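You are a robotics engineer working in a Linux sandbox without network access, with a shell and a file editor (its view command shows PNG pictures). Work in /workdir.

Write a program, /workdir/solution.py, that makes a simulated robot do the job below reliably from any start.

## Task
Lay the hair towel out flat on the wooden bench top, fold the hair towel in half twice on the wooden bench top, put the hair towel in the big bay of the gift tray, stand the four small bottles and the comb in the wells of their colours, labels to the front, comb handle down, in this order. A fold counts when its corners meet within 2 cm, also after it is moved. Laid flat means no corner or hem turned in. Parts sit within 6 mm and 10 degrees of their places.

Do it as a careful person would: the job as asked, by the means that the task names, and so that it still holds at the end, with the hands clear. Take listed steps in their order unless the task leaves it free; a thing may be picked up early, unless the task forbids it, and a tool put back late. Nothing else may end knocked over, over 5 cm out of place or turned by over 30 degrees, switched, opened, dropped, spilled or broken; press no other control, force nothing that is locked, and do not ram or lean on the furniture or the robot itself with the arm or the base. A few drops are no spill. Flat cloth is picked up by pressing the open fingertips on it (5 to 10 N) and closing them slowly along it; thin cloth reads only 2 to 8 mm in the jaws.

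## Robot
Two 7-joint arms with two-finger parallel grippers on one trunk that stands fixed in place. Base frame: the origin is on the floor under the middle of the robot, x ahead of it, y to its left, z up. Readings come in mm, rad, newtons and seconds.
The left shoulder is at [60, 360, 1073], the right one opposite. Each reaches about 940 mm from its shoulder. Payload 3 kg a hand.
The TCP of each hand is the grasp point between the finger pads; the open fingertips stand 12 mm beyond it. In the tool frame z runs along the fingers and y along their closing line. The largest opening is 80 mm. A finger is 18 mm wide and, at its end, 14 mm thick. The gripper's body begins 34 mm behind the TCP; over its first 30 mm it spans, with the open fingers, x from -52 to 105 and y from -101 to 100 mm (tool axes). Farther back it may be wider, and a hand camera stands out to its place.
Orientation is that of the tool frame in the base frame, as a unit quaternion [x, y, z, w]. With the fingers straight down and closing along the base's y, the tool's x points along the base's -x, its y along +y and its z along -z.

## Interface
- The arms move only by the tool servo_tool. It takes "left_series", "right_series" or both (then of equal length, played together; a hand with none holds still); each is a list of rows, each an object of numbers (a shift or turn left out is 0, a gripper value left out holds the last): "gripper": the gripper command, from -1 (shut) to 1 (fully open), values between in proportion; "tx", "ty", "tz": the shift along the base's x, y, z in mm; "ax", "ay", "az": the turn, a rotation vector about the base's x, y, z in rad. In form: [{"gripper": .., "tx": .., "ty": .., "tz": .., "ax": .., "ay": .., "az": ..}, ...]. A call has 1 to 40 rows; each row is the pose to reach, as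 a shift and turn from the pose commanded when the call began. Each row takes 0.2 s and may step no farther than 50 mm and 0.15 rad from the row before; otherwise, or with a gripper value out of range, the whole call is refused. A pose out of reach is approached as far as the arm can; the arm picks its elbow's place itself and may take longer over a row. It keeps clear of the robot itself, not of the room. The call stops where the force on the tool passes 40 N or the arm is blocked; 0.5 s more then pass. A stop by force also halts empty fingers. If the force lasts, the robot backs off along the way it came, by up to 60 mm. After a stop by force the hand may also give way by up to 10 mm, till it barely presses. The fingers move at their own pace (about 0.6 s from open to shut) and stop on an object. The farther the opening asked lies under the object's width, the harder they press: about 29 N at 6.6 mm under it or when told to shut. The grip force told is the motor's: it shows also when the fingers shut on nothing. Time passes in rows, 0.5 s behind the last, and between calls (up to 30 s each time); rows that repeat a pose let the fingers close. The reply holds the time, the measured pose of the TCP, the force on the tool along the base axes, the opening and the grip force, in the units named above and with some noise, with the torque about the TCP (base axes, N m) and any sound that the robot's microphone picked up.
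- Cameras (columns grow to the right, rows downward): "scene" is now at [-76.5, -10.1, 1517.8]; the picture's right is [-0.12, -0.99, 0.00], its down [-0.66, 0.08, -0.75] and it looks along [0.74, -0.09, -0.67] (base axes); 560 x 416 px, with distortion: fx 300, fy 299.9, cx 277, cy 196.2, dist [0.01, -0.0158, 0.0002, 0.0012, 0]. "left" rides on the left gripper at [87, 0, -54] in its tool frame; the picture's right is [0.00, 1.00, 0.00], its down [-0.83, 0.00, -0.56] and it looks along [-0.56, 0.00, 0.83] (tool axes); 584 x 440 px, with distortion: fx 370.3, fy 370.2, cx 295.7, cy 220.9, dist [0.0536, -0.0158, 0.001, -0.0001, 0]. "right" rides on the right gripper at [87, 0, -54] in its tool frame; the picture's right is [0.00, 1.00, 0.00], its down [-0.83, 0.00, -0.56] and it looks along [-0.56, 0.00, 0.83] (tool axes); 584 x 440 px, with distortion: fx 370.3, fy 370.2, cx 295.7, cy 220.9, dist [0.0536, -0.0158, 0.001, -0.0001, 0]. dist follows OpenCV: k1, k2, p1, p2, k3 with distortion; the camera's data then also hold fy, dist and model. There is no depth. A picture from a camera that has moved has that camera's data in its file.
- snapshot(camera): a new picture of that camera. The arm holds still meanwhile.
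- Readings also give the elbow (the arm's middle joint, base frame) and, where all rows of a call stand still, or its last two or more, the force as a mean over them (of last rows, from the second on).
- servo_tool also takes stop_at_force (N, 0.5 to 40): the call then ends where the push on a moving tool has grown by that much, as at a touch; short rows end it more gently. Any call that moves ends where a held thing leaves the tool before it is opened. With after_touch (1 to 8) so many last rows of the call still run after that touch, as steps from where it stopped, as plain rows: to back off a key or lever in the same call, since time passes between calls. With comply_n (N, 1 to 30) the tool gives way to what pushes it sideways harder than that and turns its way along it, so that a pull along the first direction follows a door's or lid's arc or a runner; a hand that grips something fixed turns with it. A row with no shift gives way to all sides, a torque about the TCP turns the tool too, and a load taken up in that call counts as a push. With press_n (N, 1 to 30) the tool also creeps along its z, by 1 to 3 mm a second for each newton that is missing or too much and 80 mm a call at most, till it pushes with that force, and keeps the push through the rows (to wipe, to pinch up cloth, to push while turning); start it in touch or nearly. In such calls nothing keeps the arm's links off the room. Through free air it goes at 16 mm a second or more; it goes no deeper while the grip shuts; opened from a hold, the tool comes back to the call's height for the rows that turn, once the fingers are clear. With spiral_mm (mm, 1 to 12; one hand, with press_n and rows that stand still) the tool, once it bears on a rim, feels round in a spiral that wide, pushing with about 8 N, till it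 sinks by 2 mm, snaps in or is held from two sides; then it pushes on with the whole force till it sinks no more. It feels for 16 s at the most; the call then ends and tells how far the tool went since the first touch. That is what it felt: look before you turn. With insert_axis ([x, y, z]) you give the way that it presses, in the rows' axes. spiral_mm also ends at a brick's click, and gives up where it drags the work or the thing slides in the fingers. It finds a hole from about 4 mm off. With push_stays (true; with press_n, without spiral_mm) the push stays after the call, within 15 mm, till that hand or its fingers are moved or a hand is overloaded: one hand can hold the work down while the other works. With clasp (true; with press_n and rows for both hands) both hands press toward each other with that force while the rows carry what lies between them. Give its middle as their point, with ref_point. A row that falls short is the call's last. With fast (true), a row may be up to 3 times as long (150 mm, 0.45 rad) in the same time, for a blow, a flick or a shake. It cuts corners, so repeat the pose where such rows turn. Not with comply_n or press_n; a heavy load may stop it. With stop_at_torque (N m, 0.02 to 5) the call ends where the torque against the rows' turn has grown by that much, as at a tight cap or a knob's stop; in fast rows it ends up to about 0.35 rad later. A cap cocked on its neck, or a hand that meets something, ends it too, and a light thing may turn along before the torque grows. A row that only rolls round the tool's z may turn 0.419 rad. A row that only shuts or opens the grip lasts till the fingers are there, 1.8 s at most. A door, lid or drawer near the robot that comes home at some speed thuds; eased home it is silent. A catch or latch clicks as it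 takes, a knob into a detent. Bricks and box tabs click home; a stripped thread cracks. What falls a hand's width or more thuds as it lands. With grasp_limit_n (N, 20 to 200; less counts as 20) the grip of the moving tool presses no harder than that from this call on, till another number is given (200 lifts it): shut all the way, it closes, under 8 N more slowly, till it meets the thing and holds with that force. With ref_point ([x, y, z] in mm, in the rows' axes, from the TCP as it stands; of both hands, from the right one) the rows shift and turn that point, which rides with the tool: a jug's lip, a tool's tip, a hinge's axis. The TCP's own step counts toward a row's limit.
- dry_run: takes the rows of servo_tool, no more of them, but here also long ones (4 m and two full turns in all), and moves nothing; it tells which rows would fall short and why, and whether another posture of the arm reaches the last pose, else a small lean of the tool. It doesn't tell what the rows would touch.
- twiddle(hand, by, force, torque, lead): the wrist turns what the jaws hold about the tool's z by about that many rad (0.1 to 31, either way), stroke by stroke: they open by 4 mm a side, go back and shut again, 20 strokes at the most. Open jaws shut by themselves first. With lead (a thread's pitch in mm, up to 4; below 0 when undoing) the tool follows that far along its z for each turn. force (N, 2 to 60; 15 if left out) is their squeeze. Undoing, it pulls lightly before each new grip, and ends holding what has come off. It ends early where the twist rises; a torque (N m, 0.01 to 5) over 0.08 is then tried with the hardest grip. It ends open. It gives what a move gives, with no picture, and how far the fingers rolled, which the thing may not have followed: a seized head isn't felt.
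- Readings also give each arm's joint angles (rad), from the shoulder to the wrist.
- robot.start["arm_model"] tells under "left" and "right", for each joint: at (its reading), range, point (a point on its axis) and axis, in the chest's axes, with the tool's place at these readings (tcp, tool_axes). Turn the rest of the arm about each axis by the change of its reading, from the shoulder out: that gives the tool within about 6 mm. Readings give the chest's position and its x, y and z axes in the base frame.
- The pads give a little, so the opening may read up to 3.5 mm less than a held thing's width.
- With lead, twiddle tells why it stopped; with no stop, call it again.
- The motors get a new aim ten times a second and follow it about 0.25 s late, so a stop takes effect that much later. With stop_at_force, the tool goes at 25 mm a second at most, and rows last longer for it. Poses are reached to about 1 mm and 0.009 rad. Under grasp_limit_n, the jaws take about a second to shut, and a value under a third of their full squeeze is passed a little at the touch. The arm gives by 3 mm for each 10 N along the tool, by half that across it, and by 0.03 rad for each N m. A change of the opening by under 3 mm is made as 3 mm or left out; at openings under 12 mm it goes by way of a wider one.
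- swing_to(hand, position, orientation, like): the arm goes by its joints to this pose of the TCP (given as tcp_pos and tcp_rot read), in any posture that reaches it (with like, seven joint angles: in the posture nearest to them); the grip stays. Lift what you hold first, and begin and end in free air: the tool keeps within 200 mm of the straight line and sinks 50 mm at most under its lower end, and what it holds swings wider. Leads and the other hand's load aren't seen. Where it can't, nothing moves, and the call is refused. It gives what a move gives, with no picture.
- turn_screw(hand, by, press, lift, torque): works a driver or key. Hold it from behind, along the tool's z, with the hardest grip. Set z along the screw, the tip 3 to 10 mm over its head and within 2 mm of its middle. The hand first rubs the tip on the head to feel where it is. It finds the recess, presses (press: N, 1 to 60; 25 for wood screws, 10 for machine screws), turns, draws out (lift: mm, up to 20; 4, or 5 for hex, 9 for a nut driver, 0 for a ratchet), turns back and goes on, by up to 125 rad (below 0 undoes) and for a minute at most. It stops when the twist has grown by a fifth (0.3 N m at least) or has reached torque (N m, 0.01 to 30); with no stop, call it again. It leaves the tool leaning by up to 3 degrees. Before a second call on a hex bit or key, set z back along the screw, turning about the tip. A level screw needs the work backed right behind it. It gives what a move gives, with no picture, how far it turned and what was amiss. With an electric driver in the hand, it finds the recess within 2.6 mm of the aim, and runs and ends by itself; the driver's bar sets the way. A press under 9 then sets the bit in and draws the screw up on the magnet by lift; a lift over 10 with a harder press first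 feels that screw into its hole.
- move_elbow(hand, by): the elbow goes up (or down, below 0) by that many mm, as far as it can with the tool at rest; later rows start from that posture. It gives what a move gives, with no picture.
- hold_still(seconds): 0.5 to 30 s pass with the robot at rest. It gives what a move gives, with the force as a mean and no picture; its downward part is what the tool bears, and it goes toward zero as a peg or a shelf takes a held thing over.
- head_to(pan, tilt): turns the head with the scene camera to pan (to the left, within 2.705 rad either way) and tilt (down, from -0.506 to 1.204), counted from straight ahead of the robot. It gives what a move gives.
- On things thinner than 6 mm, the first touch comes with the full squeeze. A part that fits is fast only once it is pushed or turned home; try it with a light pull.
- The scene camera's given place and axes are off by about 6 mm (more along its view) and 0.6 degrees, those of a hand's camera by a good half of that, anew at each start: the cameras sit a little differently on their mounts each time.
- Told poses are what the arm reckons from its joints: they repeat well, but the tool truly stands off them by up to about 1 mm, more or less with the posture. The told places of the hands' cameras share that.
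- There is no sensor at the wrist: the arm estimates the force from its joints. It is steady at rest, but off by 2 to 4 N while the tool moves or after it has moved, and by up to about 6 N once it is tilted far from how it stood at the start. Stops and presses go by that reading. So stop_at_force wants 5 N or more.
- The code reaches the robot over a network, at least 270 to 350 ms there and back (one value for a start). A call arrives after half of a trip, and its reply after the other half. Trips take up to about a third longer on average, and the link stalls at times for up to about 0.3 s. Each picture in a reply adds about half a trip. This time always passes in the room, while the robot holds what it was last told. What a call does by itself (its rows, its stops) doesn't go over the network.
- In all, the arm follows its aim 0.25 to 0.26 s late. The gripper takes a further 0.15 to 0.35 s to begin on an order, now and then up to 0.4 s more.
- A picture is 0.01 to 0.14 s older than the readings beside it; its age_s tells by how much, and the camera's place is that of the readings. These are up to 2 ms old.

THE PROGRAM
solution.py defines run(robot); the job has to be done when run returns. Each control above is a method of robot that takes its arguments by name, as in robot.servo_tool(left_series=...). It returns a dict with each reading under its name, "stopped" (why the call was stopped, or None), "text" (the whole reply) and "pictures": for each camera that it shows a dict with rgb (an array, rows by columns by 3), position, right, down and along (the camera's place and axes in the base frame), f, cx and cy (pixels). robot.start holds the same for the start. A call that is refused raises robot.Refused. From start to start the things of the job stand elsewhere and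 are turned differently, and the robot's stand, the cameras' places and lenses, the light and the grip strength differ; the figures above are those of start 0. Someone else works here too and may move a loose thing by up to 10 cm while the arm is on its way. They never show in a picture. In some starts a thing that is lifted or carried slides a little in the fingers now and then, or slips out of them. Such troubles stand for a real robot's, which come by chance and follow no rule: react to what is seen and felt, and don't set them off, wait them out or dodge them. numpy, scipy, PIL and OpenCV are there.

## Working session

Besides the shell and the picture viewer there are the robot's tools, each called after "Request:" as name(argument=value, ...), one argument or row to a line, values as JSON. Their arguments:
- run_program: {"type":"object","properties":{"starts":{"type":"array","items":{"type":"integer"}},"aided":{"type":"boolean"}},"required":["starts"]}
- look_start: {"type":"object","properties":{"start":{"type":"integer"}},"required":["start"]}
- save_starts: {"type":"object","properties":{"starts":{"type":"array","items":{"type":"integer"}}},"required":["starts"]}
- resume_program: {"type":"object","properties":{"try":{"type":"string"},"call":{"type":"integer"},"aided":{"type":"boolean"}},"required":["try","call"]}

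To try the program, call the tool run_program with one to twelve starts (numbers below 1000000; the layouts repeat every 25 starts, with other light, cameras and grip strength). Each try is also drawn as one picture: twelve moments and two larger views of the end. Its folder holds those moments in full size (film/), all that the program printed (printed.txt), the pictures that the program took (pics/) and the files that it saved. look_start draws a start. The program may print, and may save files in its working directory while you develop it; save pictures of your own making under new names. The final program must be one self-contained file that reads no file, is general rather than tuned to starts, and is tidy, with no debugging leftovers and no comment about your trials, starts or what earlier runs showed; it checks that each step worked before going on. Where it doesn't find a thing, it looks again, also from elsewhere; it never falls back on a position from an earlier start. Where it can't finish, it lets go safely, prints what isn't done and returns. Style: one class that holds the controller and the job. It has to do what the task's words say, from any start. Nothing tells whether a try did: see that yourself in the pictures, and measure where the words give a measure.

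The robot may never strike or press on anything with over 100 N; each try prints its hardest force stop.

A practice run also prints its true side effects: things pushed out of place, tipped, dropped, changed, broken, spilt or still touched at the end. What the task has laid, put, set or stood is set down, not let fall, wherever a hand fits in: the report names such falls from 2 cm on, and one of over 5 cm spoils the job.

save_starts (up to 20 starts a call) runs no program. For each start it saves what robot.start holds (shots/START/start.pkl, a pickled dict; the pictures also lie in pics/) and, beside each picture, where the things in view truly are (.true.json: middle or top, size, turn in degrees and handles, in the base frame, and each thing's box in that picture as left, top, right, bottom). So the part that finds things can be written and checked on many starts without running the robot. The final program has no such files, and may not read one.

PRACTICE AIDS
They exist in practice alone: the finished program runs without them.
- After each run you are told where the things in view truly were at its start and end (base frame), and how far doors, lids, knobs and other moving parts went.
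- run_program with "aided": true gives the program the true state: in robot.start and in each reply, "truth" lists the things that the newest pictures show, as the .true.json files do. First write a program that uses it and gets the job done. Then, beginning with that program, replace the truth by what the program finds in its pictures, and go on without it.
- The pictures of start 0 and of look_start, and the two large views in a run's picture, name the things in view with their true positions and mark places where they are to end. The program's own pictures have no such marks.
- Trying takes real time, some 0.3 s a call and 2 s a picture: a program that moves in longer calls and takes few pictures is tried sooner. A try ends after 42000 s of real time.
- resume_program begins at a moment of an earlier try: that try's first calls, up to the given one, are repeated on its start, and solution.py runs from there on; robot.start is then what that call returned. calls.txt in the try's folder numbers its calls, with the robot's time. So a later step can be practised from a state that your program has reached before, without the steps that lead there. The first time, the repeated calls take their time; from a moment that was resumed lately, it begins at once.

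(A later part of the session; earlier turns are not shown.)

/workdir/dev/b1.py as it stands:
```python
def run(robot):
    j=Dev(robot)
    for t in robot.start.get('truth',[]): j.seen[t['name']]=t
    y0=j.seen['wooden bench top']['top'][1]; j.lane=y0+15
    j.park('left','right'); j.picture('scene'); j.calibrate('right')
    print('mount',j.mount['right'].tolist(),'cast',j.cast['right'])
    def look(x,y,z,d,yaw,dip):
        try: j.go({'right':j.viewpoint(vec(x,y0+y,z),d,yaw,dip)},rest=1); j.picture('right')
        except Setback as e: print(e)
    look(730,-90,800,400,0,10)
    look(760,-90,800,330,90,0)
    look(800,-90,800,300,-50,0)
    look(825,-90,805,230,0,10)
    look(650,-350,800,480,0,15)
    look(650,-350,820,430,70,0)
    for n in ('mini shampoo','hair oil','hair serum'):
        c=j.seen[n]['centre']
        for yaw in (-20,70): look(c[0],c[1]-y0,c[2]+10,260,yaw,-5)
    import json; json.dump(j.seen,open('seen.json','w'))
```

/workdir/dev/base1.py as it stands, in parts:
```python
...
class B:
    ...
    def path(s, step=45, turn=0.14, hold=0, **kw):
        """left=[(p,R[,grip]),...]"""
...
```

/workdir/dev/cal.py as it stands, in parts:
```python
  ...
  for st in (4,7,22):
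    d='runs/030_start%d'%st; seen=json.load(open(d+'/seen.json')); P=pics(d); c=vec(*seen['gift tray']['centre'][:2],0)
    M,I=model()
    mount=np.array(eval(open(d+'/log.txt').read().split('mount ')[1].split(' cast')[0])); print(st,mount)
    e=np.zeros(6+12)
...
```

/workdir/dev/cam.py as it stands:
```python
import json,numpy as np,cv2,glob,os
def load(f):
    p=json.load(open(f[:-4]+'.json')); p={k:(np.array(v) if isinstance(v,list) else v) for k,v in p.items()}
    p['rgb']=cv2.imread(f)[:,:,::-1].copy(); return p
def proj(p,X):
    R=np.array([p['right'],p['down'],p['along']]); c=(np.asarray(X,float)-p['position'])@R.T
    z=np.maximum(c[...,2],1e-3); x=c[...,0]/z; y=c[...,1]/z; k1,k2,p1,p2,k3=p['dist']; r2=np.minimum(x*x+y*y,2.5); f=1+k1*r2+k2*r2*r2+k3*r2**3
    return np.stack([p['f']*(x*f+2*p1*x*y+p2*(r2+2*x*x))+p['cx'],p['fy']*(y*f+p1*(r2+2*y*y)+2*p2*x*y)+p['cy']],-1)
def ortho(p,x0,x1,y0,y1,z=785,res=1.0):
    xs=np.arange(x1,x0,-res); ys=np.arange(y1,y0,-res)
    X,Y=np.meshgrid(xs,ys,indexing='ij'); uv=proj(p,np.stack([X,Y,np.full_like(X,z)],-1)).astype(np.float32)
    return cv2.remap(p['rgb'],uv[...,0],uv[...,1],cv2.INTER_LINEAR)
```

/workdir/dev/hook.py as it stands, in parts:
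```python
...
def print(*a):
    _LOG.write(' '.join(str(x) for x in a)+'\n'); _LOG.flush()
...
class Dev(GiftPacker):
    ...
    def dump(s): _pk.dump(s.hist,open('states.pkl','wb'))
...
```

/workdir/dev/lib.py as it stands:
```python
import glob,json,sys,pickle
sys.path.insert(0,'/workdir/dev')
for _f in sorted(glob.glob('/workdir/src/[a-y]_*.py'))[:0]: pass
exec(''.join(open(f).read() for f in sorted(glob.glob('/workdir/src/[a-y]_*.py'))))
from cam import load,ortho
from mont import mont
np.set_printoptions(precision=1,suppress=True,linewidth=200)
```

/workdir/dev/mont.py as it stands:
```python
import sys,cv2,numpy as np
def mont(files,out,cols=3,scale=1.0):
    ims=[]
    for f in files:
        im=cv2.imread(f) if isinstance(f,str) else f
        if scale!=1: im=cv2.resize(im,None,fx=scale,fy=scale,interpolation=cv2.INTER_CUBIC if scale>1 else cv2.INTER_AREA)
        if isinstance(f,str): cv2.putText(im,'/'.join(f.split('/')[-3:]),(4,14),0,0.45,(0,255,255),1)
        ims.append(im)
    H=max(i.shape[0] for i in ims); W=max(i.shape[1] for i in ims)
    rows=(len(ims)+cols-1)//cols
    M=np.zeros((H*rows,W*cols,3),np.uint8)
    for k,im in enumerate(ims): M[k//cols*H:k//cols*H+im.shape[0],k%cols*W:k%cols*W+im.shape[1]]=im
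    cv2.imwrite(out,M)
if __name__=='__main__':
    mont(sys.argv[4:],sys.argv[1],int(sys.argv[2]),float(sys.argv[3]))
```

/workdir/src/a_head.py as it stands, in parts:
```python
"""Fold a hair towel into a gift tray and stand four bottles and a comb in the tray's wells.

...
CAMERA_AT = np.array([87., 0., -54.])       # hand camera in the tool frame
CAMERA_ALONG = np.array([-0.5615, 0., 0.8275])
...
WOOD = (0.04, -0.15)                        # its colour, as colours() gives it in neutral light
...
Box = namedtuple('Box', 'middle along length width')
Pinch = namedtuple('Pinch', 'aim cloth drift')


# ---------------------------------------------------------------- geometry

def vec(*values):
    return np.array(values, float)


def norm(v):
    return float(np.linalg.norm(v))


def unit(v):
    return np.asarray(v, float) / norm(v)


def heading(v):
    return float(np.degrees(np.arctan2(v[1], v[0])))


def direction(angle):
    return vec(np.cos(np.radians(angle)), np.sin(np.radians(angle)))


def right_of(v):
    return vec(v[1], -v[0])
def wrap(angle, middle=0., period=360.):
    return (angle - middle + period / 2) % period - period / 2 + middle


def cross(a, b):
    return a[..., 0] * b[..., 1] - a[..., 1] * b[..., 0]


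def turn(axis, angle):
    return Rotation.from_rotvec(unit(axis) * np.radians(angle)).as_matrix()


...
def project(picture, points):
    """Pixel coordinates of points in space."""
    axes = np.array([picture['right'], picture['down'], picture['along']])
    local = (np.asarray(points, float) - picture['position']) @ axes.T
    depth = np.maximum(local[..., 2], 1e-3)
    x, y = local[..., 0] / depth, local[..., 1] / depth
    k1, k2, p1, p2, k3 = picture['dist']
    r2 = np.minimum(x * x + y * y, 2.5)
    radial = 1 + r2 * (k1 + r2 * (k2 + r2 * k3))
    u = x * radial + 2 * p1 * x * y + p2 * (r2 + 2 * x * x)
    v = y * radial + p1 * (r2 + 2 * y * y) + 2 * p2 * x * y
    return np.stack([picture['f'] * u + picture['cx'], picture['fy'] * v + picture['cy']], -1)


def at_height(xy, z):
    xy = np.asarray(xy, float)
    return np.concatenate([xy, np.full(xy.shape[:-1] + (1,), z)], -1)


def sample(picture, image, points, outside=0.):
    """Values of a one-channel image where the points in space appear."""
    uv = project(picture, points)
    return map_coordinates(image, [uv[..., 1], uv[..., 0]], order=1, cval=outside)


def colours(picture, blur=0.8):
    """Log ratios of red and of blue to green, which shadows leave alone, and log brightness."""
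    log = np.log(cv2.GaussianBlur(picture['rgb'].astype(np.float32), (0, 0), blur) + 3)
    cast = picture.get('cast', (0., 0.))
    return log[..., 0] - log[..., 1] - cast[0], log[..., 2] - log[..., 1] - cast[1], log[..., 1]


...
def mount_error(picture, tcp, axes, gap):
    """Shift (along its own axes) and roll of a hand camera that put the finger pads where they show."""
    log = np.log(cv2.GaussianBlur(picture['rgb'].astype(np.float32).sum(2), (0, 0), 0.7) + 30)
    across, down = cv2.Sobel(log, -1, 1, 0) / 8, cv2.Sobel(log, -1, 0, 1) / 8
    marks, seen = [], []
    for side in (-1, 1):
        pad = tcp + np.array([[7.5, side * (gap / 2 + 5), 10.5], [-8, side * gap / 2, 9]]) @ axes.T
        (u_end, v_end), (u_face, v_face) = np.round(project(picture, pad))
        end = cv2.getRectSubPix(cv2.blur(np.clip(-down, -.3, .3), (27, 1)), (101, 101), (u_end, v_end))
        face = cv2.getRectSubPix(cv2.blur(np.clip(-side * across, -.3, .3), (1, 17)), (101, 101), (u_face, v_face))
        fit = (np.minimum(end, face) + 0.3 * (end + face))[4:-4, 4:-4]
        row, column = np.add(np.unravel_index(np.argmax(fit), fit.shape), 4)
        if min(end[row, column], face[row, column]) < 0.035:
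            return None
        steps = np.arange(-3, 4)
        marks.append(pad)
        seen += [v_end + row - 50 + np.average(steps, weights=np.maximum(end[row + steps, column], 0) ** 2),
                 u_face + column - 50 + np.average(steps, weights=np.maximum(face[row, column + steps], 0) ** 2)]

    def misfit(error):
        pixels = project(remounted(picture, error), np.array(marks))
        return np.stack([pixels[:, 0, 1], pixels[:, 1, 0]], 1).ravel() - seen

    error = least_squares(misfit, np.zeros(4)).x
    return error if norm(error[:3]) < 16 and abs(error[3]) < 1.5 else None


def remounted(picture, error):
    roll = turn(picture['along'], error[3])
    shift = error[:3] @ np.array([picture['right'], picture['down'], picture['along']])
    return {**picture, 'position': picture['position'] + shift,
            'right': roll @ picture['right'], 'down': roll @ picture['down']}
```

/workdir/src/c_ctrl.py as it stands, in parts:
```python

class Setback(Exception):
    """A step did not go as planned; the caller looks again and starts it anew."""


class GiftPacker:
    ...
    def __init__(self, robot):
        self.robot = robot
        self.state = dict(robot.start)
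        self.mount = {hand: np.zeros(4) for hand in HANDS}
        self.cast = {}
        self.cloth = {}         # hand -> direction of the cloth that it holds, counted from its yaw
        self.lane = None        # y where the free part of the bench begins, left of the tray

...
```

```bash
cd /workdir && python3 - <<'E'
p='src/a_head.py'; s=open(p).read()
i=s.index("class Setback")if "class Setback" in s else None
print(i)
s=s.replace('''    error = least_squares(misfit, np.zeros(4)).x
    return error if norm(error[:3]) < 16 and abs(error[3]) < 1.5 else None


def remounted(picture, error):
    roll = turn(picture['along'], error[3])
    shift = error[:3] @ np.array([picture['right'], picture['down'], picture['along']])
    return {**picture, 'position': picture['position'] + shift,
            'right': roll @ picture['right'], 'down': roll @ picture['down']}
''','''    error = least_squares(misfit, np.zeros(4)).x
    return np.insert(error, 3, (0., 0.)) if norm(error[:3]) < 16 and abs(error[3]) < 1.5 else None


def remounted(picture, error):
    """A picture whose camera is shifted along its own axes and turned about them."""
    axes = np.array([picture['right'], picture['down'], picture['along']])
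    right, down, along = Rotation.from_rotvec(np.radians(error[3:]) @ axes).apply(axes)
    return {**picture, 'position': picture['position'] + error[:3] @ axes, 'right': right, 'down': down, 'along': along}
''')
s=s.replace("pixels = project(remounted(picture, error), np.array(marks))","pixels = project(remounted(picture, np.insert(error, 3, (0., 0.))), np.array(marks))")
s=s.replace('''Pinch = namedtuple('Pinch', 'aim cloth drift')
''','''Pinch = namedtuple('Pinch', 'aim cloth drift')
Pose = namedtuple('Pose', 'at axes')
Band = namedtuple('Band', 'low high depth width colour offset', defaults=(0.,))
Well = namedtuple('Well', 'y depth width squareness colour')
Item = namedtuple('Item', 'name squareness bands well')

# The tray's frame: origin on the bench under its middle, x towards the wells.
TRAY = vec(335., 210., 36.)
BAY = vec(-37.5, 0., 4.)                    # middle of the floor of the big bay
WELL_X, WELL_RIM = 128.8, 28.

# An item's frame: origin in the middle of its foot, z along it, x out of its label or flat side.
SHAMPOO = Item('shampoo', 3., (Band(0, 87, 23, 37, 'green'), Band(87, 106, 23, 37, 'tan')),
               Well(75.9, 28, 42, 3., 'green'))
CONDITIONER = Item('conditioner', 3., (Band(0, 87, 23, 37, 'orange'), Band(87, 106, 23, 37, 'teal')),
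                   Well(26.9, 28, 42, 3., 'orange'))
OIL = Item('hair oil', 2., (Band(0, 27, 28, 28, 'amber'), Band(27, 53, 28, 28, 'white'),
                            Band(53, 62, 28, 28, 'amber'), Band(68, 83, 18, 18, 'black')),
           Well(-17.1, 32.5, 32.5, 2., 'amber'))
SERUM = Item('serum', 2., (Band(0, 27, 20, 20, 'purple'), Band(27, 52, 20, 20, 'white'),
                           Band(52, 73, 20, 20, 'purple'), Band(73, 91, 18, 18, 'black')),
             Well(-51.9, 24, 24, 2., 'purple'))
COMB = Item('comb', 12., (Band(0, 52, 6, 18, 'teal'), Band(52, 135, 5, 25, 'teal', 3.5)),
            Well(-86.1, 22, 9.5, 12., 'teal'))
ITEMS = (SERUM, OIL, SHAMPOO, CONDITIONER, COMB)
''')
open(p,'w').write(s)
p='src/c_ctrl.py'; s=open(p).read()
s=s.replace("np.zeros(4) for hand","np.zeros(6) for hand"); open(p,'w').write(s)
E
cat > src/b_see.py <<'E'


# ---------------------------------------------------------------- finding rigid things

def standing(at, yaw):
    return Pose(np.asarray(at, float), turn((0, 0, 1), yaw))


def placed(pose, points):
    return pose.at + points @ pose.axes.T


def nudged(pose, change):
    """A pose shifted along, and turned about, its own axes."""
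    return Pose(placed(pose, change[:3]), pose.axes @ Rotation.from_rotvec(np.radians(change[3:6])).as_matrix())


def oval(depth, width, squareness):
    angles = np.linspace(0, 2 * np.pi, 72, endpoint=False)
    circle = np.stack([np.cos(angles), np.sin(angles)], 1)
    return np.sign(circle) * np.abs(circle) ** (2 / squareness) * (depth / 2, width / 2)


def dashes(ring, step):
    """Short strokes, as pairs of points, spread evenly round a closed line."""
    ring = np.vstack([ring, ring[:1]])
    run = np.r_[0, np.cumsum(np.linalg.norm(np.diff(ring, axis=0), axis=1))]
    at = np.arange(step / 2, run[-1] - 0.2, step)[:, None] + (0, 0.2)
    return np.stack([np.interp(at, run, ring[:, k]) for k in (0, 1)], -1)


def tray_edges():
    """Strokes along the inner and the outer edge of the tray's rim and of each well's."""
    corners = np.array([(1, 1), (-1, 1), (-1, -1), (1, -1)])
    edges = [at_height(dashes(corners * (TRAY[:2] / 2 - wall), 6.), TRAY[2]) for wall in (0, 4)]
    for well in (item.well for item in ITEMS):
        edges += [at_height(dashes(oval(well.depth + wall, well.width + wall, well.squareness), 4.) + (WELL_X, well.y),
                            WELL_RIM) for wall in (0, 4.6)]
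    return np.vstack(edges)


def item_edges(item, eye):
    """Strokes along those edges of an item that show from an eye, all in the item's frame."""
    edges = []
    for band in item.bands:
        ring = dashes(oval(band.depth, band.width, item.squareness) + (0, band.offset), 1.)
        facing = cross(ring[:, 1] - ring[:, 0], ring[:, 0] - eye[:2]) > 0
        heights = np.arange(band.low + 2, band.high - 1, 3.)[:, None, None] + vec(0, 0.2)[:, None]
        edges += [at_height(ring[i, 0], 0.) + heights * (0, 0, 1) for i in np.flatnonzero(facing != np.roll(facing, 1))]
        edges.append(at_height(ring[facing][1::3], band.low))
    edges.append(at_height(ring[facing | (eye[2] > band.high)][1::3], band.high))
    return np.vstack(edges)


def in_view(picture, pixels):
    """Which pixels lie inside a hand camera's picture and clear of its open fingers."""
    height, width = picture['rgb'].shape[:2]
    inside = ((pixels > 3) & (pixels < (width - 4, height - 4))).all(-1)
    return inside & ~((pixels[..., 1] > 0.75 * height) & (np.abs(pixels[..., 0] - picture['cx']) > 0.17 * width))


def edge_fit(views, pixels_of, doubt, reach):
    """Finds the small change that brings strokes onto the edges in pictures.

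    Views are pairs of a picture and its strokes, pixels_of(change, picture, strokes) tells where these
    appear, doubt is the likely size of each part of the change, and edges are sought within reach pixels.
    Returns the change and the share of the strokes that came to lie on an edge.
    """
    offsets = np.arange(-reach, reach + 0.1, 0.5)
    change, slopes, strengths = np.zeros(len(doubt)), [], []
    for picture, strokes in views:
        pixels = pixels_of(change, picture, strokes)
        normals = (pixels[:, 1] - pixels[:, 0])[:, ::-1] * (1, -1)
        normals /= np.linalg.norm(normals, axis=1)[:, None] + 1e-9
        shown = in_view(picture, pixels[:, 0])
        slopes.append(np.stack([((pixels_of(step, picture, strokes) - pixels)[:, 0] * normals).sum(1) * 20
                                for step in np.diag(doubt) / 20], 1)[shown])
        at = (pixels[:, :1] + offsets[:, None] * normals[:, None]).astype(np.float32)
        across = cv2.remap(cv2.GaussianBlur(picture['rgb'].astype(np.float32), (0, 0), 0.6), at, None,
                           cv2.INTER_CUBIC, borderMode=cv2.BORDER_REPLICATE)[shown]
        strengths.append((np.gradient(across, 0.5, axis=1) ** 2).sum(2) / (across.mean((1, 2))[:, None] + 20) ** 2)
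    slopes, strengths = np.vstack(slopes), np.vstack(strengths)
    if not len(slopes):
        return change, 0.
    for spread in np.r_[np.geomspace(reach / 2, 1, 12), np.ones(10)]:
        weights = strengths * np.exp(-((offsets - (slopes @ change)[:, None]) / spread) ** 2 / 2) + 1e-9
        trust = weights.sum(1) / (weights.sum(1) + 0.02 * spread)
        nearest = weights @ offsets / weights.sum(1)
        change = np.linalg.solve(slopes.T @ (slopes * trust[:, None]) + np.eye(len(doubt)), slopes.T @ (trust * nearest))
    return change * doubt, float(np.mean(trust * (np.abs(nearest - slopes @ change) < 0.7)))


def fit_item(item, pose, pictures, doubt, reaches=(7., 3.)):
    """An item's pose made exact, and how well the pictures bear it out."""
    for reach in reaches:
        views = [(picture, item_edges(item, (picture['position'] - pose.at) @ pose.axes)) for picture in pictures]
        change, support = edge_fit(views, lambda c, picture, strokes: project(picture, placed(nudged(pose, c), strokes)),
                                   np.asarray(doubt, float), reach)
        pose = nudged(pose, change)
    return pose, support


def fit_tray(tray, pictures, mount_doubt=np.zeros(6), reaches=(10., 5., 3.)):
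    """The tray's pose made exact, what was wrong with the camera's mount, and how well that is borne out."""
    error = np.zeros(6)
    for reach in reaches:
        change, support = edge_fit(
            [(picture, tray_edges()) for picture in pictures],
            lambda c, picture, strokes: project(remounted(picture, error + c[6:]), placed(nudged(tray, c), strokes)),
            np.r_[8, 8, 0, 0, 0, 2, mount_doubt], reach)
        tray, error = nudged(tray, change), error + change[6:]
    return tray, error, support
E
cat > dev/bl.py <<'E'
exec(open('dev/lib.py').read())
NAMES={'mini shampoo':SHAMPOO,'mini conditioner':CONDITIONER,'hair oil':OIL,'hair serum':SERUM,'comb':COMB}
def pics(d,cam='right'):
    t=open(d+'/log.txt').read()
    mount=np.array(eval(t.split('mount ')[1].split(' cast')[0])); cast=eval(t.split(' cast ')[1].split('\n')[0].replace('np.float32','').replace('np.float64',''))
    if len(mount)==4: mount=np.insert(mount,3,(0,0))
    out=[]
    for f in sorted(glob.glob(d+'/pics/*%s.png'%cam))[1:]:
        p=remounted(load(f),mount); p['cast']=cast; p['file']=f; out.append(p)
    return out
def true_pose(t):
    it=NAMES[t['name']]
    if t['tilt']>45: return None
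    yaw=t['yaw']-(90 if it.squareness==3 else 0 if it.squareness==2 else 90)
    p=standing(vec(*t['centre'][:2],t['foot_top_z'][0]),yaw)
    return nudged(p,vec(0,-3.5,0,0,0,0)) if it is COMB else p
def draw(p,pts,c=None,r=60,s=3):
    uv=project(p,pts); c=uv.reshape(-1,2).mean(0) if c is None else c
    M=np.array([[s,0,s*(r-c[0])],[0,s,s*(r-c[1])]],float)
    im=cv2.warpAffine(np.clip(p['rgb'][:,:,::-1]*1.4,0,255).astype(np.uint8),M,(2*r*s,2*r*s),flags=cv2.INTER_CUBIC)
    for u,v in uv.reshape(-1,2): cv2.circle(im,(int(round(s*(u-c[0]+r))),int(round(s*(v-c[1]+r)))),1,(0,255,255),-1)
    return im
def dataset():
    import os
    if os.path.exists('/tmp/ds.pkl'): return pickle.load(open('/tmp/ds.pkl','rb'))
    D=[]
    for d in sorted(glob.glob('runs/031_*')):
        seen=json.load(open(d+'/seen.json')); P=pics(d)[-12:]
        c=vec(*seen['gift tray']['centre'][:2],780)
        tr,e,s=fit_tray(standing(c+(3,-2,0),1),P[:4],vec(1,1.2,2,.4,.4,.3))
        print(d,len(pics(d)),np.round(tr.at-c,2),'%.2f'%heading(tr.axes[:,0]),np.round(e,2).tolist(),'%.2f'%s)
        D.append((d,seen,[remounted(p,e) for p in P]))
    pickle.dump(D,open('/tmp/ds.pkl','wb')); return D
E
cat > dev/t.py <<'E'
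exec(open('dev/bl.py').read())
np.set_printoptions(precision=2)
D=dataset()
ims=[]
for d,seen,P in D:
    for k,n in enumerate(('mini shampoo','hair oil','hair serum','mini conditioner','comb')):
        t=true_pose(seen[n]); it=NAMES[n]
        if t is None: continue
        V=P[6+2*min(k,2):8+2*min(k,2)]
        p,s=fit_item(it,t,V,(3,3,3,0,0,5*(it.squareness>2)))
        print(d[-7:],n[-6:],p.at-t.at,'%.1f %.2f'%(wrap(heading(p.axes[:,0])-heading(t.axes[:,0])),s),end=' | ')
        if d.endswith('t24') or d.endswith('t12'):
            ims+=[draw(v,placed(p,item_edges(it,(v['position']-p.at)@p.axes))[:,0],r=64) for v in V]
    print()
mont(ims,'/tmp/m.png',5,1)
E
python3 dev/t.py
```

```text
NoneTraceback (most recent call last):
  File "/workdir/dev/t.py", line 1, in <module>
    exec(open('dev/bl.py').read())
    ~~~~^^^^^^^^^^^^^^^^^^^^^^^^^^
  File "<string>", line 1, in <module>
  File "<string>", line 4, in <module>
  File "<string>", line 45, in <module>
NameError: name 'vec' is not defined
```

View /tmp/m.png

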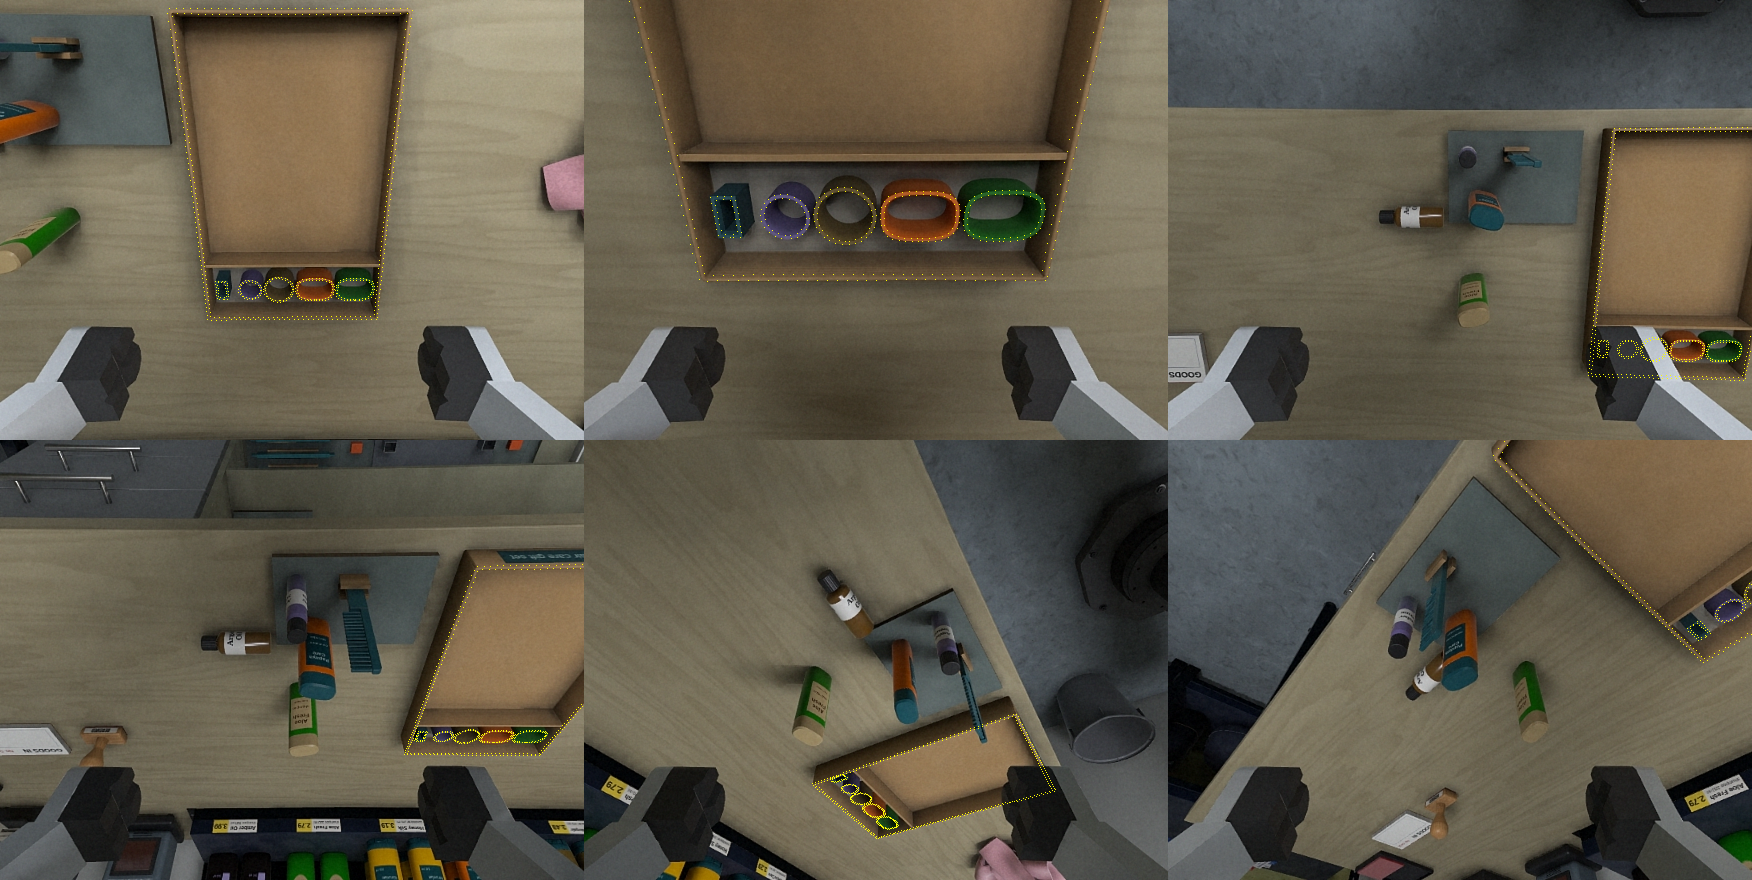

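```bash
cd /workdir && sed -i 's/^TRAY = vec(335., 210., 36.)/TRAY = np.array([335., 210., 36.])/; s/^BAY = vec(-37.5, 0., 4.)     /BAY = np.array([-37.5, 0., 4.])/' src/a_head.py && python3 dev/t.py
```

```text
runs/031_start10 13 [-0.34  1.12  0.  ] -0.18 [2.72, 1.63, 5.83, -0.04, -0.18, 0.14] 0.66
runs/031_start12 13 [-1.1  -0.51  0.  ] -0.19 [-1.85, -1.23, 1.45, -0.35, 0.1, 0.14] 0.64
runs/031_start16 13 [-0.4   0.58  0.  ] -0.09 [0.86, 1.21, 3.67, 0.07, 0.13, -0.01] 0.69
runs/031_start18 13 [-0.54 -0.9   0.  ] -0.08 [0.23, 1.51, 5.36, -0.11, 0.23, -0.14] 0.68
runs/031_start24 13 [-0.5  -1.25  0.  ] -0.05 [0.81, 1.5, 7.8, -0.26, 0.18, -0.13] 0.70
runs/031_start3 13 [ 0.32 -0.03  0.  ] -0.05 [0.27, 0.1, 3.12, -0.35, 0.07, -0.03] 0.70
runs/031_start32 13 [0.05 0.81 0.  ] -0.16 [1.03, 0.44, 5.56, -0.32, 0.17, 0.1] 0.67
runs/031_start47 13 [-0.4   0.53  0.  ] 0.01 [0.63, -0.39, 4.47, -0.51, 0.17, -0.11] 0.67
start10 hampoo [ 0.28  0.85 -0.19] -3.8 0.51 | start10 ir oil [0.42 0.95 0.68] 0.0 0.63 | start10  serum [0.08 0.72 0.91] 0.0 0.67 | start10 tioner [ 0.31  0.81 -0.73] -2.2 0.70 | start10 comb [ 0.3   0.81 -1.03] -3.5 0.75 | 
start12 hampoo [ 0.21 -0.86 -0.57] 2.5 0.55 | start12 ir oil [-0.03 -1.22  0.01] 0.0 0.64 | start12  serum [-0.07 -1.15  0.07] 0.0 0.69 | start12 tioner [ 0.21 -0.98 -1.72] -1.6 0.71 | start12 comb [ 1.09 -0.82 -2.64] -6.8 0.77 | 
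start16 hampoo [ 0.98 -0.33 -0.75] -2.1 0.56 | start16 ir oil [0.03 0.62 0.13] 0.0 0.63 | start16  serum [-0.13  0.54  0.63] 0.0 0.69 | start16 tioner [ 0.31  0.79 -1.26] -1.7 0.72 | start16 comb [ 0.08  0.63 -1.39] -3.8 0.76 | 
start18 hampoo [ 0.08 -1.1   1.71] 0.9 0.62 | start18 ir oil [ 0.4  -1.32  0.2 ] 0.0 0.62 | start18  serum [ 0.   -1.08  0.34] 0.0 0.68 | start18 tioner [ 0.5 -0.7 -1.6] -2.4 0.72 | start18 comb [ 0.35 -0.79 -2.13] -3.6 0.74 | 
start24 hampoo [ 0.56 -1.53  1.96] -2.7 0.60 | start24 ir oil [ 0.8  -0.94  0.46] 0.0 0.62 | start24  serum [-0.09 -1.57  0.7 ] 0.0 0.68 | start24 tioner [ 0.12 -1.17 -0.9 ] -2.0 0.72 | start24 comb [ 0.   -1.35 -1.45] -3.5 0.75 | 
_start3 hampoo [ 1.68  0.13 -0.68] 4.6 0.51 | _start3 ir oil [ 1.2  -0.34 -0.21] 0.0 0.64 | _start3  serum [ 0.41 -0.33  0.61] 0.0 0.64 | _start3 tioner [ 0.99  0.24 -1.13] -2.4 0.76 | _start3 comb [ 0.37 -0.35 -1.57] -3.6 0.75 | 
start32 ir oil [0.89 0.46 0.16] 0.0 0.61 | start32  serum [ 0.07 -0.34  0.68] 0.0 0.65 | start32 tioner [ 0.54  0.59 -1.13] -2.2 0.70 | start32 comb [ 0.68 -0.29 -1.52] -4.3 0.76 | 
start47 hampoo [ 0.28  0.1  -0.07] -1.6 0.47 | start47  serum [-0.06  0.36  0.74] 0.0 0.66 | start47 tioner [ 0.31  0.65 -1.  ] -2.2 0.69 | start47 comb [ 0.08  0.44 -1.65] -3.7 0.74 | 
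```

```bash
cd /workdir && sed -i 's/\[\[7.5, side \* (gap \/ 2 + 5), 10.5\], \[-8/[[9, side * (gap \/ 2 + 5), 12], [-8/' src/a_head.py && cat > dev/t2.py <<'E'
exec(open('dev/bl.py').read())
np.set_printoptions(precision=2)
R=[]
for d,seen,P in dataset():
    row=[]
    for p in P[:12:2]+[None]:
        if p is None: break
        raw=load(p['file']); A=np.array([raw['right'],raw['down'],raw['along']])
        T=np.array([[0,1,0],[-0.8275,0,-0.5615],CAMERA_ALONG]); axes=A.T@T; tcp=raw['position']-axes@CAMERA_AT
        e=mount_error(raw,tcp,axes,80.)
        true=(p['position']-raw['position'])@A.T
        if e is not None: row.append(true-e[:3])
    print(d,true,np.mean(row,0),np.std(row,0),len(row)); R.append(np.mean(row,0))
print(np.mean(R,0),np.std(R,0))
E
python3 dev/t2.py
```

```text
runs/031_start10 [ 0.06  1.43 -4.13] [ 0.17  1.57 -0.96] [0.02 0.02 0.07] 6
runs/031_start12 [-3.38 -3.62 14.85] [-1.24  1.14  0.99] [0.36 0.37 0.9 ] 4
runs/031_start16 [-1.61  5.13 -2.75] [-0.69  2.73 -1.37] [0.02 0.03 0.08] 5
runs/031_start18 [-3.38 -3.06 -0.79] [-1.55  1.06 -1.54] [0.03 0.02 0.07] 5
runs/031_start24 [-1.32 -0.18 -0.88] [-1.54  1.07 -0.99] [0.04 0.03 0.06] 5
runs/031_start3 [-2.77  2.45 -4.54] [-0.58  0.57 -1.37] [0.02 0.01 0.1 ] 6
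runs/031_start32 [-2.6  -2.13 -0.79] [-0.69  0.79 -0.23] [0.05 0.03 0.09] 5
runs/031_start47 [-0.79  2.2  -4.81] [-0.9   0.3  -0.91] [0.05 0.05 0.12] 6
[-0.88  1.15 -0.8 ] [0.53 0.7  0.78]
```

View /tmp/m.png

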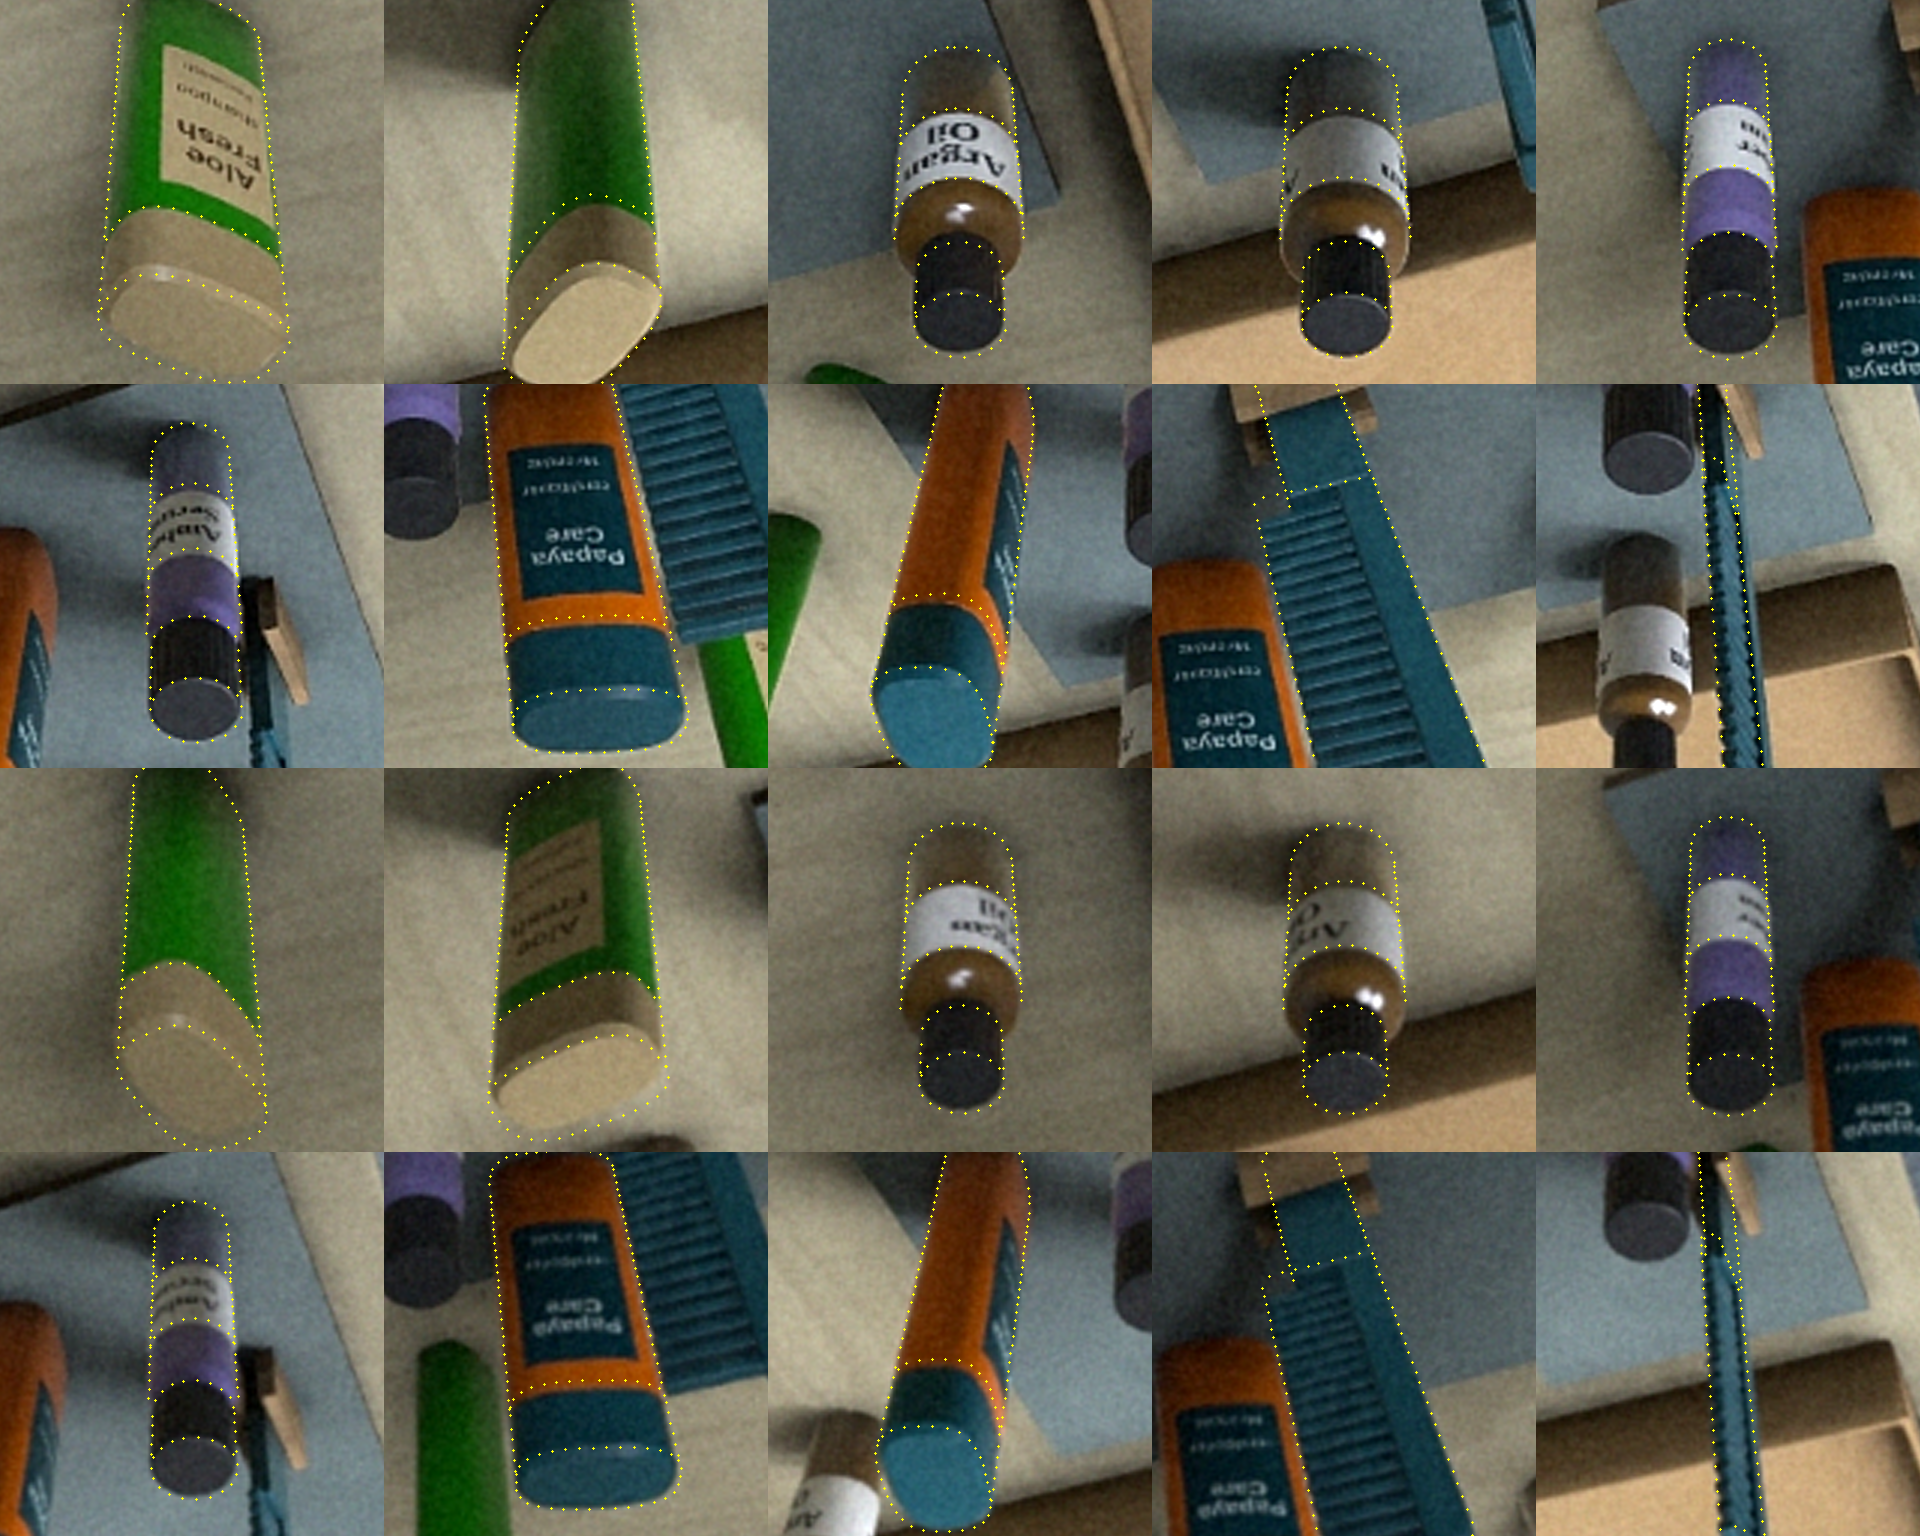

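```bash
cd /workdir && cat > dev/t.py <<'E'
exec(open('dev/bl.py').read())
np.set_printoptions(precision=2)
D=dataset()
OFF={'10':(-.34,1.12),'12':(-1.1,-.51),'16':(-.4,.58),'18':(-.54,-.9),'24':(-.5,-1.25),'3':(.32,0),'32':(0,.81),'47':(-.4,.53)}
def ev(it,n,k):
    R=[]
    for d,seen,P in D:
        t=true_pose(seen[n])
        if t is None: continue
        V=P[6+2*k:8+2*k]
        p,s=fit_item(it,t,V,(3,3,3,0,0,5*(it.squareness>2)))
        R.append(np.r_[p.at-t.at-vec(0,OFF[d.split('start')[1]][1],0),wrap(heading(p.axes[:,0])-heading(t.axes[:,0])),s])
    return np.mean(R,0),np.std(R,0)
for sq in (2.7,3,3.5):
  for b,top,dd in ((89,105,0),(88.5,105,.6),(88.5,104.5,1.2)):
    for it,n,k in ((SHAMPOO,'mini shampoo',0),(CONDITIONER,'mini conditioner',2)):
        it=it._replace(squareness=sq,bands=(Band(0,b,23,37,''),Band(b,top,23-dd,37-dd,'')))
        print(sq,b,top,dd,*ev(it,n,k),end=' | ')
    print()
for bands in ((Band(0,52,6,18,''),Band(52,135,6,8,'',-5),Band(54,134,3,17,'',7.5)),(Band(0,52,6,18,''),Band(52,135,5,8,'',-5),Band(54,134,2.5,17,'',7.5)),(Band(0,50,6,18,''),Band(50,134,6,8,'',-5),Band(54,133,3,17,'',7.5)),(Band(0,50,6,18,''),Band(50,134,4,25,'',3.5))):
    print(*ev(COMB._replace(bands=bands),'comb',2))
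# colours
C={}
for d,seen,P in D:
    for p in P[4:]:
        c=colours(p); wood=np.median(c[2][(abs(c[0]-WOOD[0])<.05)&(abs(c[1]-WOOD[1])<.06)])
        for n,it in NAMES.items():
            t=true_pose(seen[n])
            if t is None: continue
            eye=(p['position']-t.at)@t.axes
            for b in it.bands:
                ring=oval(b.depth,b.width,it.squareness)+(0,b.offset); q=ring[np.argmin(abs(wrap(np.degrees(np.arctan2(ring[:,1]-b.offset,ring[:,0]))-heading(eye))))]
                for z in np.linspace(b.low+5,b.high-4,3):
                    X=placed(t,vec(*q,z))[None]
                    if in_view(p,project(p,X))[0]: C.setdefault((it.name,b.colour,b.low),[]).append([sample(p,c[k],X)[0]-wood*(k==2) for k in range(3)])
        tr=standing(vec(*seen['gift tray']['centre'][:2],780),0)
    for p in P[:4]:
        c=colours(p); wood=np.median(c[2][(abs(c[0]-WOOD[0])<.05)&(abs(c[1]-WOOD[1])<.06)])
        for nm,X in [('floor',np.array([[-40,0,4.],[-100,50,4],[30,-60,4]])),('rim',np.array([[0,103,36.],[0,-103,36],[165.5,0,36]]))]+[('well '+i.well.colour,np.array([[WELL_X-i.well.depth/2-1,i.well.y,28],[WELL_X+i.well.depth/2+1,i.well.y,28]])) for i in ITEMS]:
            for x in placed(tr,X):
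                if in_view(p,project(p,x[None]))[0]: C.setdefault((nm,),[]).append([sample(p,c[k],x[None])[0]-wood*(k==2) for k in range(3)])
for k,v in C.items(): print(k,*[np.percentile(np.array(v)[:,i],(10,30,50,70,90)) for i in range(3)])
E
python3 dev/t.py
```

```text
2.7 89 105 0 [ 0.57 -0.38 -0.79  0.11  0.69] [0.44 0.36 0.24 1.45 0.03] | 2.7 89 105 0 [ 0.35 -0.08 -0.83 -0.51  0.87] [0.26 0.27 0.24 0.26 0.02] | 
2.7 88.5 105 0.6 [ 0.57 -0.41 -0.79  0.16  0.68] [0.44 0.38 0.27 1.69 0.03] | 2.7 88.5 105 0.6 [ 0.32 -0.08 -0.74  0.22  0.87] [0.26 0.27 0.26 0.26 0.02] | 
2.7 88.5 104.5 1.2 [ 0.55 -0.44 -0.66  0.13  0.65] [0.43 0.41 0.34 2.04 0.03] | 2.7 88.5 104.5 1.2 [ 0.26 -0.1  -0.38  0.77  0.83] [0.26 0.27 0.26 0.26 0.02] | 
3 89 105 0 [ 0.57 -0.31 -0.7  -0.16  0.64] [0.45 0.31 0.22 1.94 0.03] | 3 89 105 0 [ 0.32 -0.05 -0.76 -2.    0.85] [0.26 0.25 0.26 0.29 0.02] | 
3 88.5 105 0.6 [ 0.57 -0.34 -0.68 -0.09  0.64] [0.46 0.33 0.25 2.04 0.02] | 3 88.5 105 0.6 [ 0.28 -0.08 -0.63 -1.41  0.87] [0.27 0.26 0.26 0.3  0.01] | 
3 88.5 104.5 1.2 [ 0.55 -0.37 -0.52  0.04  0.62] [0.45 0.36 0.28 2.3  0.03] | 3 88.5 104.5 1.2 [ 0.2  -0.12 -0.29 -0.88  0.85] [0.27 0.27 0.26 0.28 0.02] | 
3.5 89 105 0 [ 0.6  -0.11 -0.65 -1.61  0.51] [0.43 0.37 0.26 3.57 0.08] | 3.5 89 105 0 [ 0.28 -0.05 -0.68 -3.73  0.81] [0.26 0.22 0.29 0.21 0.02] | 
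3.5 88.5 105 0.6 [ 0.58 -0.19 -0.6  -1.15  0.52] [0.45 0.35 0.22 3.42 0.08] | 3.5 88.5 105 0.6 [ 0.24 -0.07 -0.56 -3.14  0.84] [0.26 0.23 0.29 0.23 0.02] | 
3.5 88.5 104.5 1.2 [ 0.56 -0.22 -0.44 -0.75  0.51] [0.45 0.41 0.25 3.45 0.07] | 3.5 88.5 104.5 1.2 [ 0.17 -0.1  -0.18 -2.71  0.85] [0.27 0.24 0.27 0.21 0.02] | 
[ 0.51 -0.01  0.09 -1.22  0.74] [0.19 0.34 0.79 0.3  0.02]
[ 0.59  0.03  0.3  -0.09  0.72] [0.19 0.35 0.49 0.16 0.01]
[ 0.52 -0.02  1.18 -1.35  0.75] [0.19 0.35 0.75 0.32 0.02]
[ 0.25 -0.03 -0.65 -1.83  0.76] [0.19 0.34 0.33 0.21 0.02]
('shampoo', 'green', 0) [-1.75 -1.22 -0.7  -0.33  0.05] [-2.35 -1.51 -0.98 -0.46 -0.24] [-1.18 -0.86 -0.65 -0.46 -0.27]
('shampoo', 'tan', 87) [0.01 0.1  0.11 0.12 0.14] [-0.43 -0.34 -0.3  -0.28 -0.26] [-0.82 -0.55 -0.4  -0.25 -0.13]
('conditioner', 'orange', 0) [-0.43  0.33  0.64  0.74  0.79] [-2.11 -1.52 -0.79 -0.24  0.11] [-1.65 -1.13 -0.99 -0.8  -0.45]
('conditioner', 'teal', 87) [-1.14 -1.01 -0.83 -0.67 -0.26] [-0.06  0.03  0.11  0.16  0.18] [-1.33 -1.19 -0.97 -0.69 -0.52]
('hair oil', 'amber', 0) [-0.03  0.08  0.11  0.16  0.21] [-0.4  -0.3  -0.25 -0.2  -0.04] [-1.2  -0.99 -0.79 -0.64 -0.45]
('hair oil', 'white', 27) [-0.02 -0.01 -0.    0.01  0.03] [-0.11 -0.05  0.    0.02  0.04] [-0.46 -0.23 -0.01  0.14  0.27]
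('hair oil', 'amber', 53) [0.17 0.22 0.28 0.3  0.33] [-0.7  -0.63 -0.58 -0.45 -0.3 ] [-1.12 -0.94 -0.85 -0.76 -0.6 ]
('hair oil', 'black', 68) [-0.04  0.01  0.03  0.05  0.08] [-0.15 -0.09 -0.04  0.01  0.06] [-1.79 -1.66 -1.59 -1.5  -1.4 ]
('serum', 'purple', 0) [-0.11 -0.07 -0.05 -0.02  0.04] [0.09 0.12 0.15 0.24 0.34] [-1.25 -0.97 -0.88 -0.76 -0.29]
('serum', 'white', 27) [-0.03 -0.03 -0.01  0.    0.02] [-0.11 -0.08 -0.03  0.04  0.08] [-0.51 -0.38 -0.28  0.09  0.27]
('serum', 'purple', 52) [0.01 0.06 0.08 0.09 0.11] [0.13 0.21 0.25 0.38 0.45] [-1.01 -0.94 -0.75 -0.53 -0.19]
('serum', 'black', 73) [-0.07 -0.03 -0.01  0.02  0.04] [-0.12 -0.08  0.04  0.1   0.27] [-1.77 -1.71 -1.61 -1.46 -0.82]
('comb', 'teal', 0) [-0.77 -0.39 -0.22  0.    0.18] [-0.29 -0.08  0.03  0.08  0.13] [-1.52 -1.23 -0.96 -0.67 -0.41]
('comb', 'teal', 52) [-0.84 -0.6  -0.5  -0.43 -0.37] [0.06 0.12 0.14 0.15 0.17] [-1.25 -1.03 -0.82 -0.46 -0.34]
('floor',) [0.17 0.18 0.18 0.19 0.19] [-0.29 -0.28 -0.27 -0.27 -0.26] [-0.09 -0.03  0.03  0.07  0.16]
('rim',) [0.14 0.16 0.17 0.18 0.19] [-0.29 -0.27 -0.26 -0.25 -0.23] [-0.27 -0.15 -0.1  -0.06  0.05]
('well purple',) [0.04 0.06 0.06 0.07 0.08] [0.27 0.3  0.33 0.38 0.43] [-0.66 -0.55 -0.47 -0.32 -0.19]
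('well amber',) [0.09 0.11 0.12 0.14 0.16] [-0.41 -0.38 -0.36 -0.26 -0.22] [-0.67 -0.6  -0.43 -0.32 -0.23]
('well green',) [-0.86 -0.79 -0.64 -0.55 -0.41] [-0.86 -0.8  -0.66 -0.56 -0.47] [-0.5  -0.42 -0.34 -0.18 -0.12]
('well orange',) [0.44 0.51 0.55 0.58 0.61] [-0.75 -0.68 -0.59 -0.49 -0.42] [-0.53 -0.46 -0.33 -0.26 -0.15]
('well teal',) [-0.56 -0.5  -0.46 -0.34 -0.26] [0.08 0.1  0.12 0.14 0.16] [-0.89 -0.73 -0.58 -0.51 -0.36]
```

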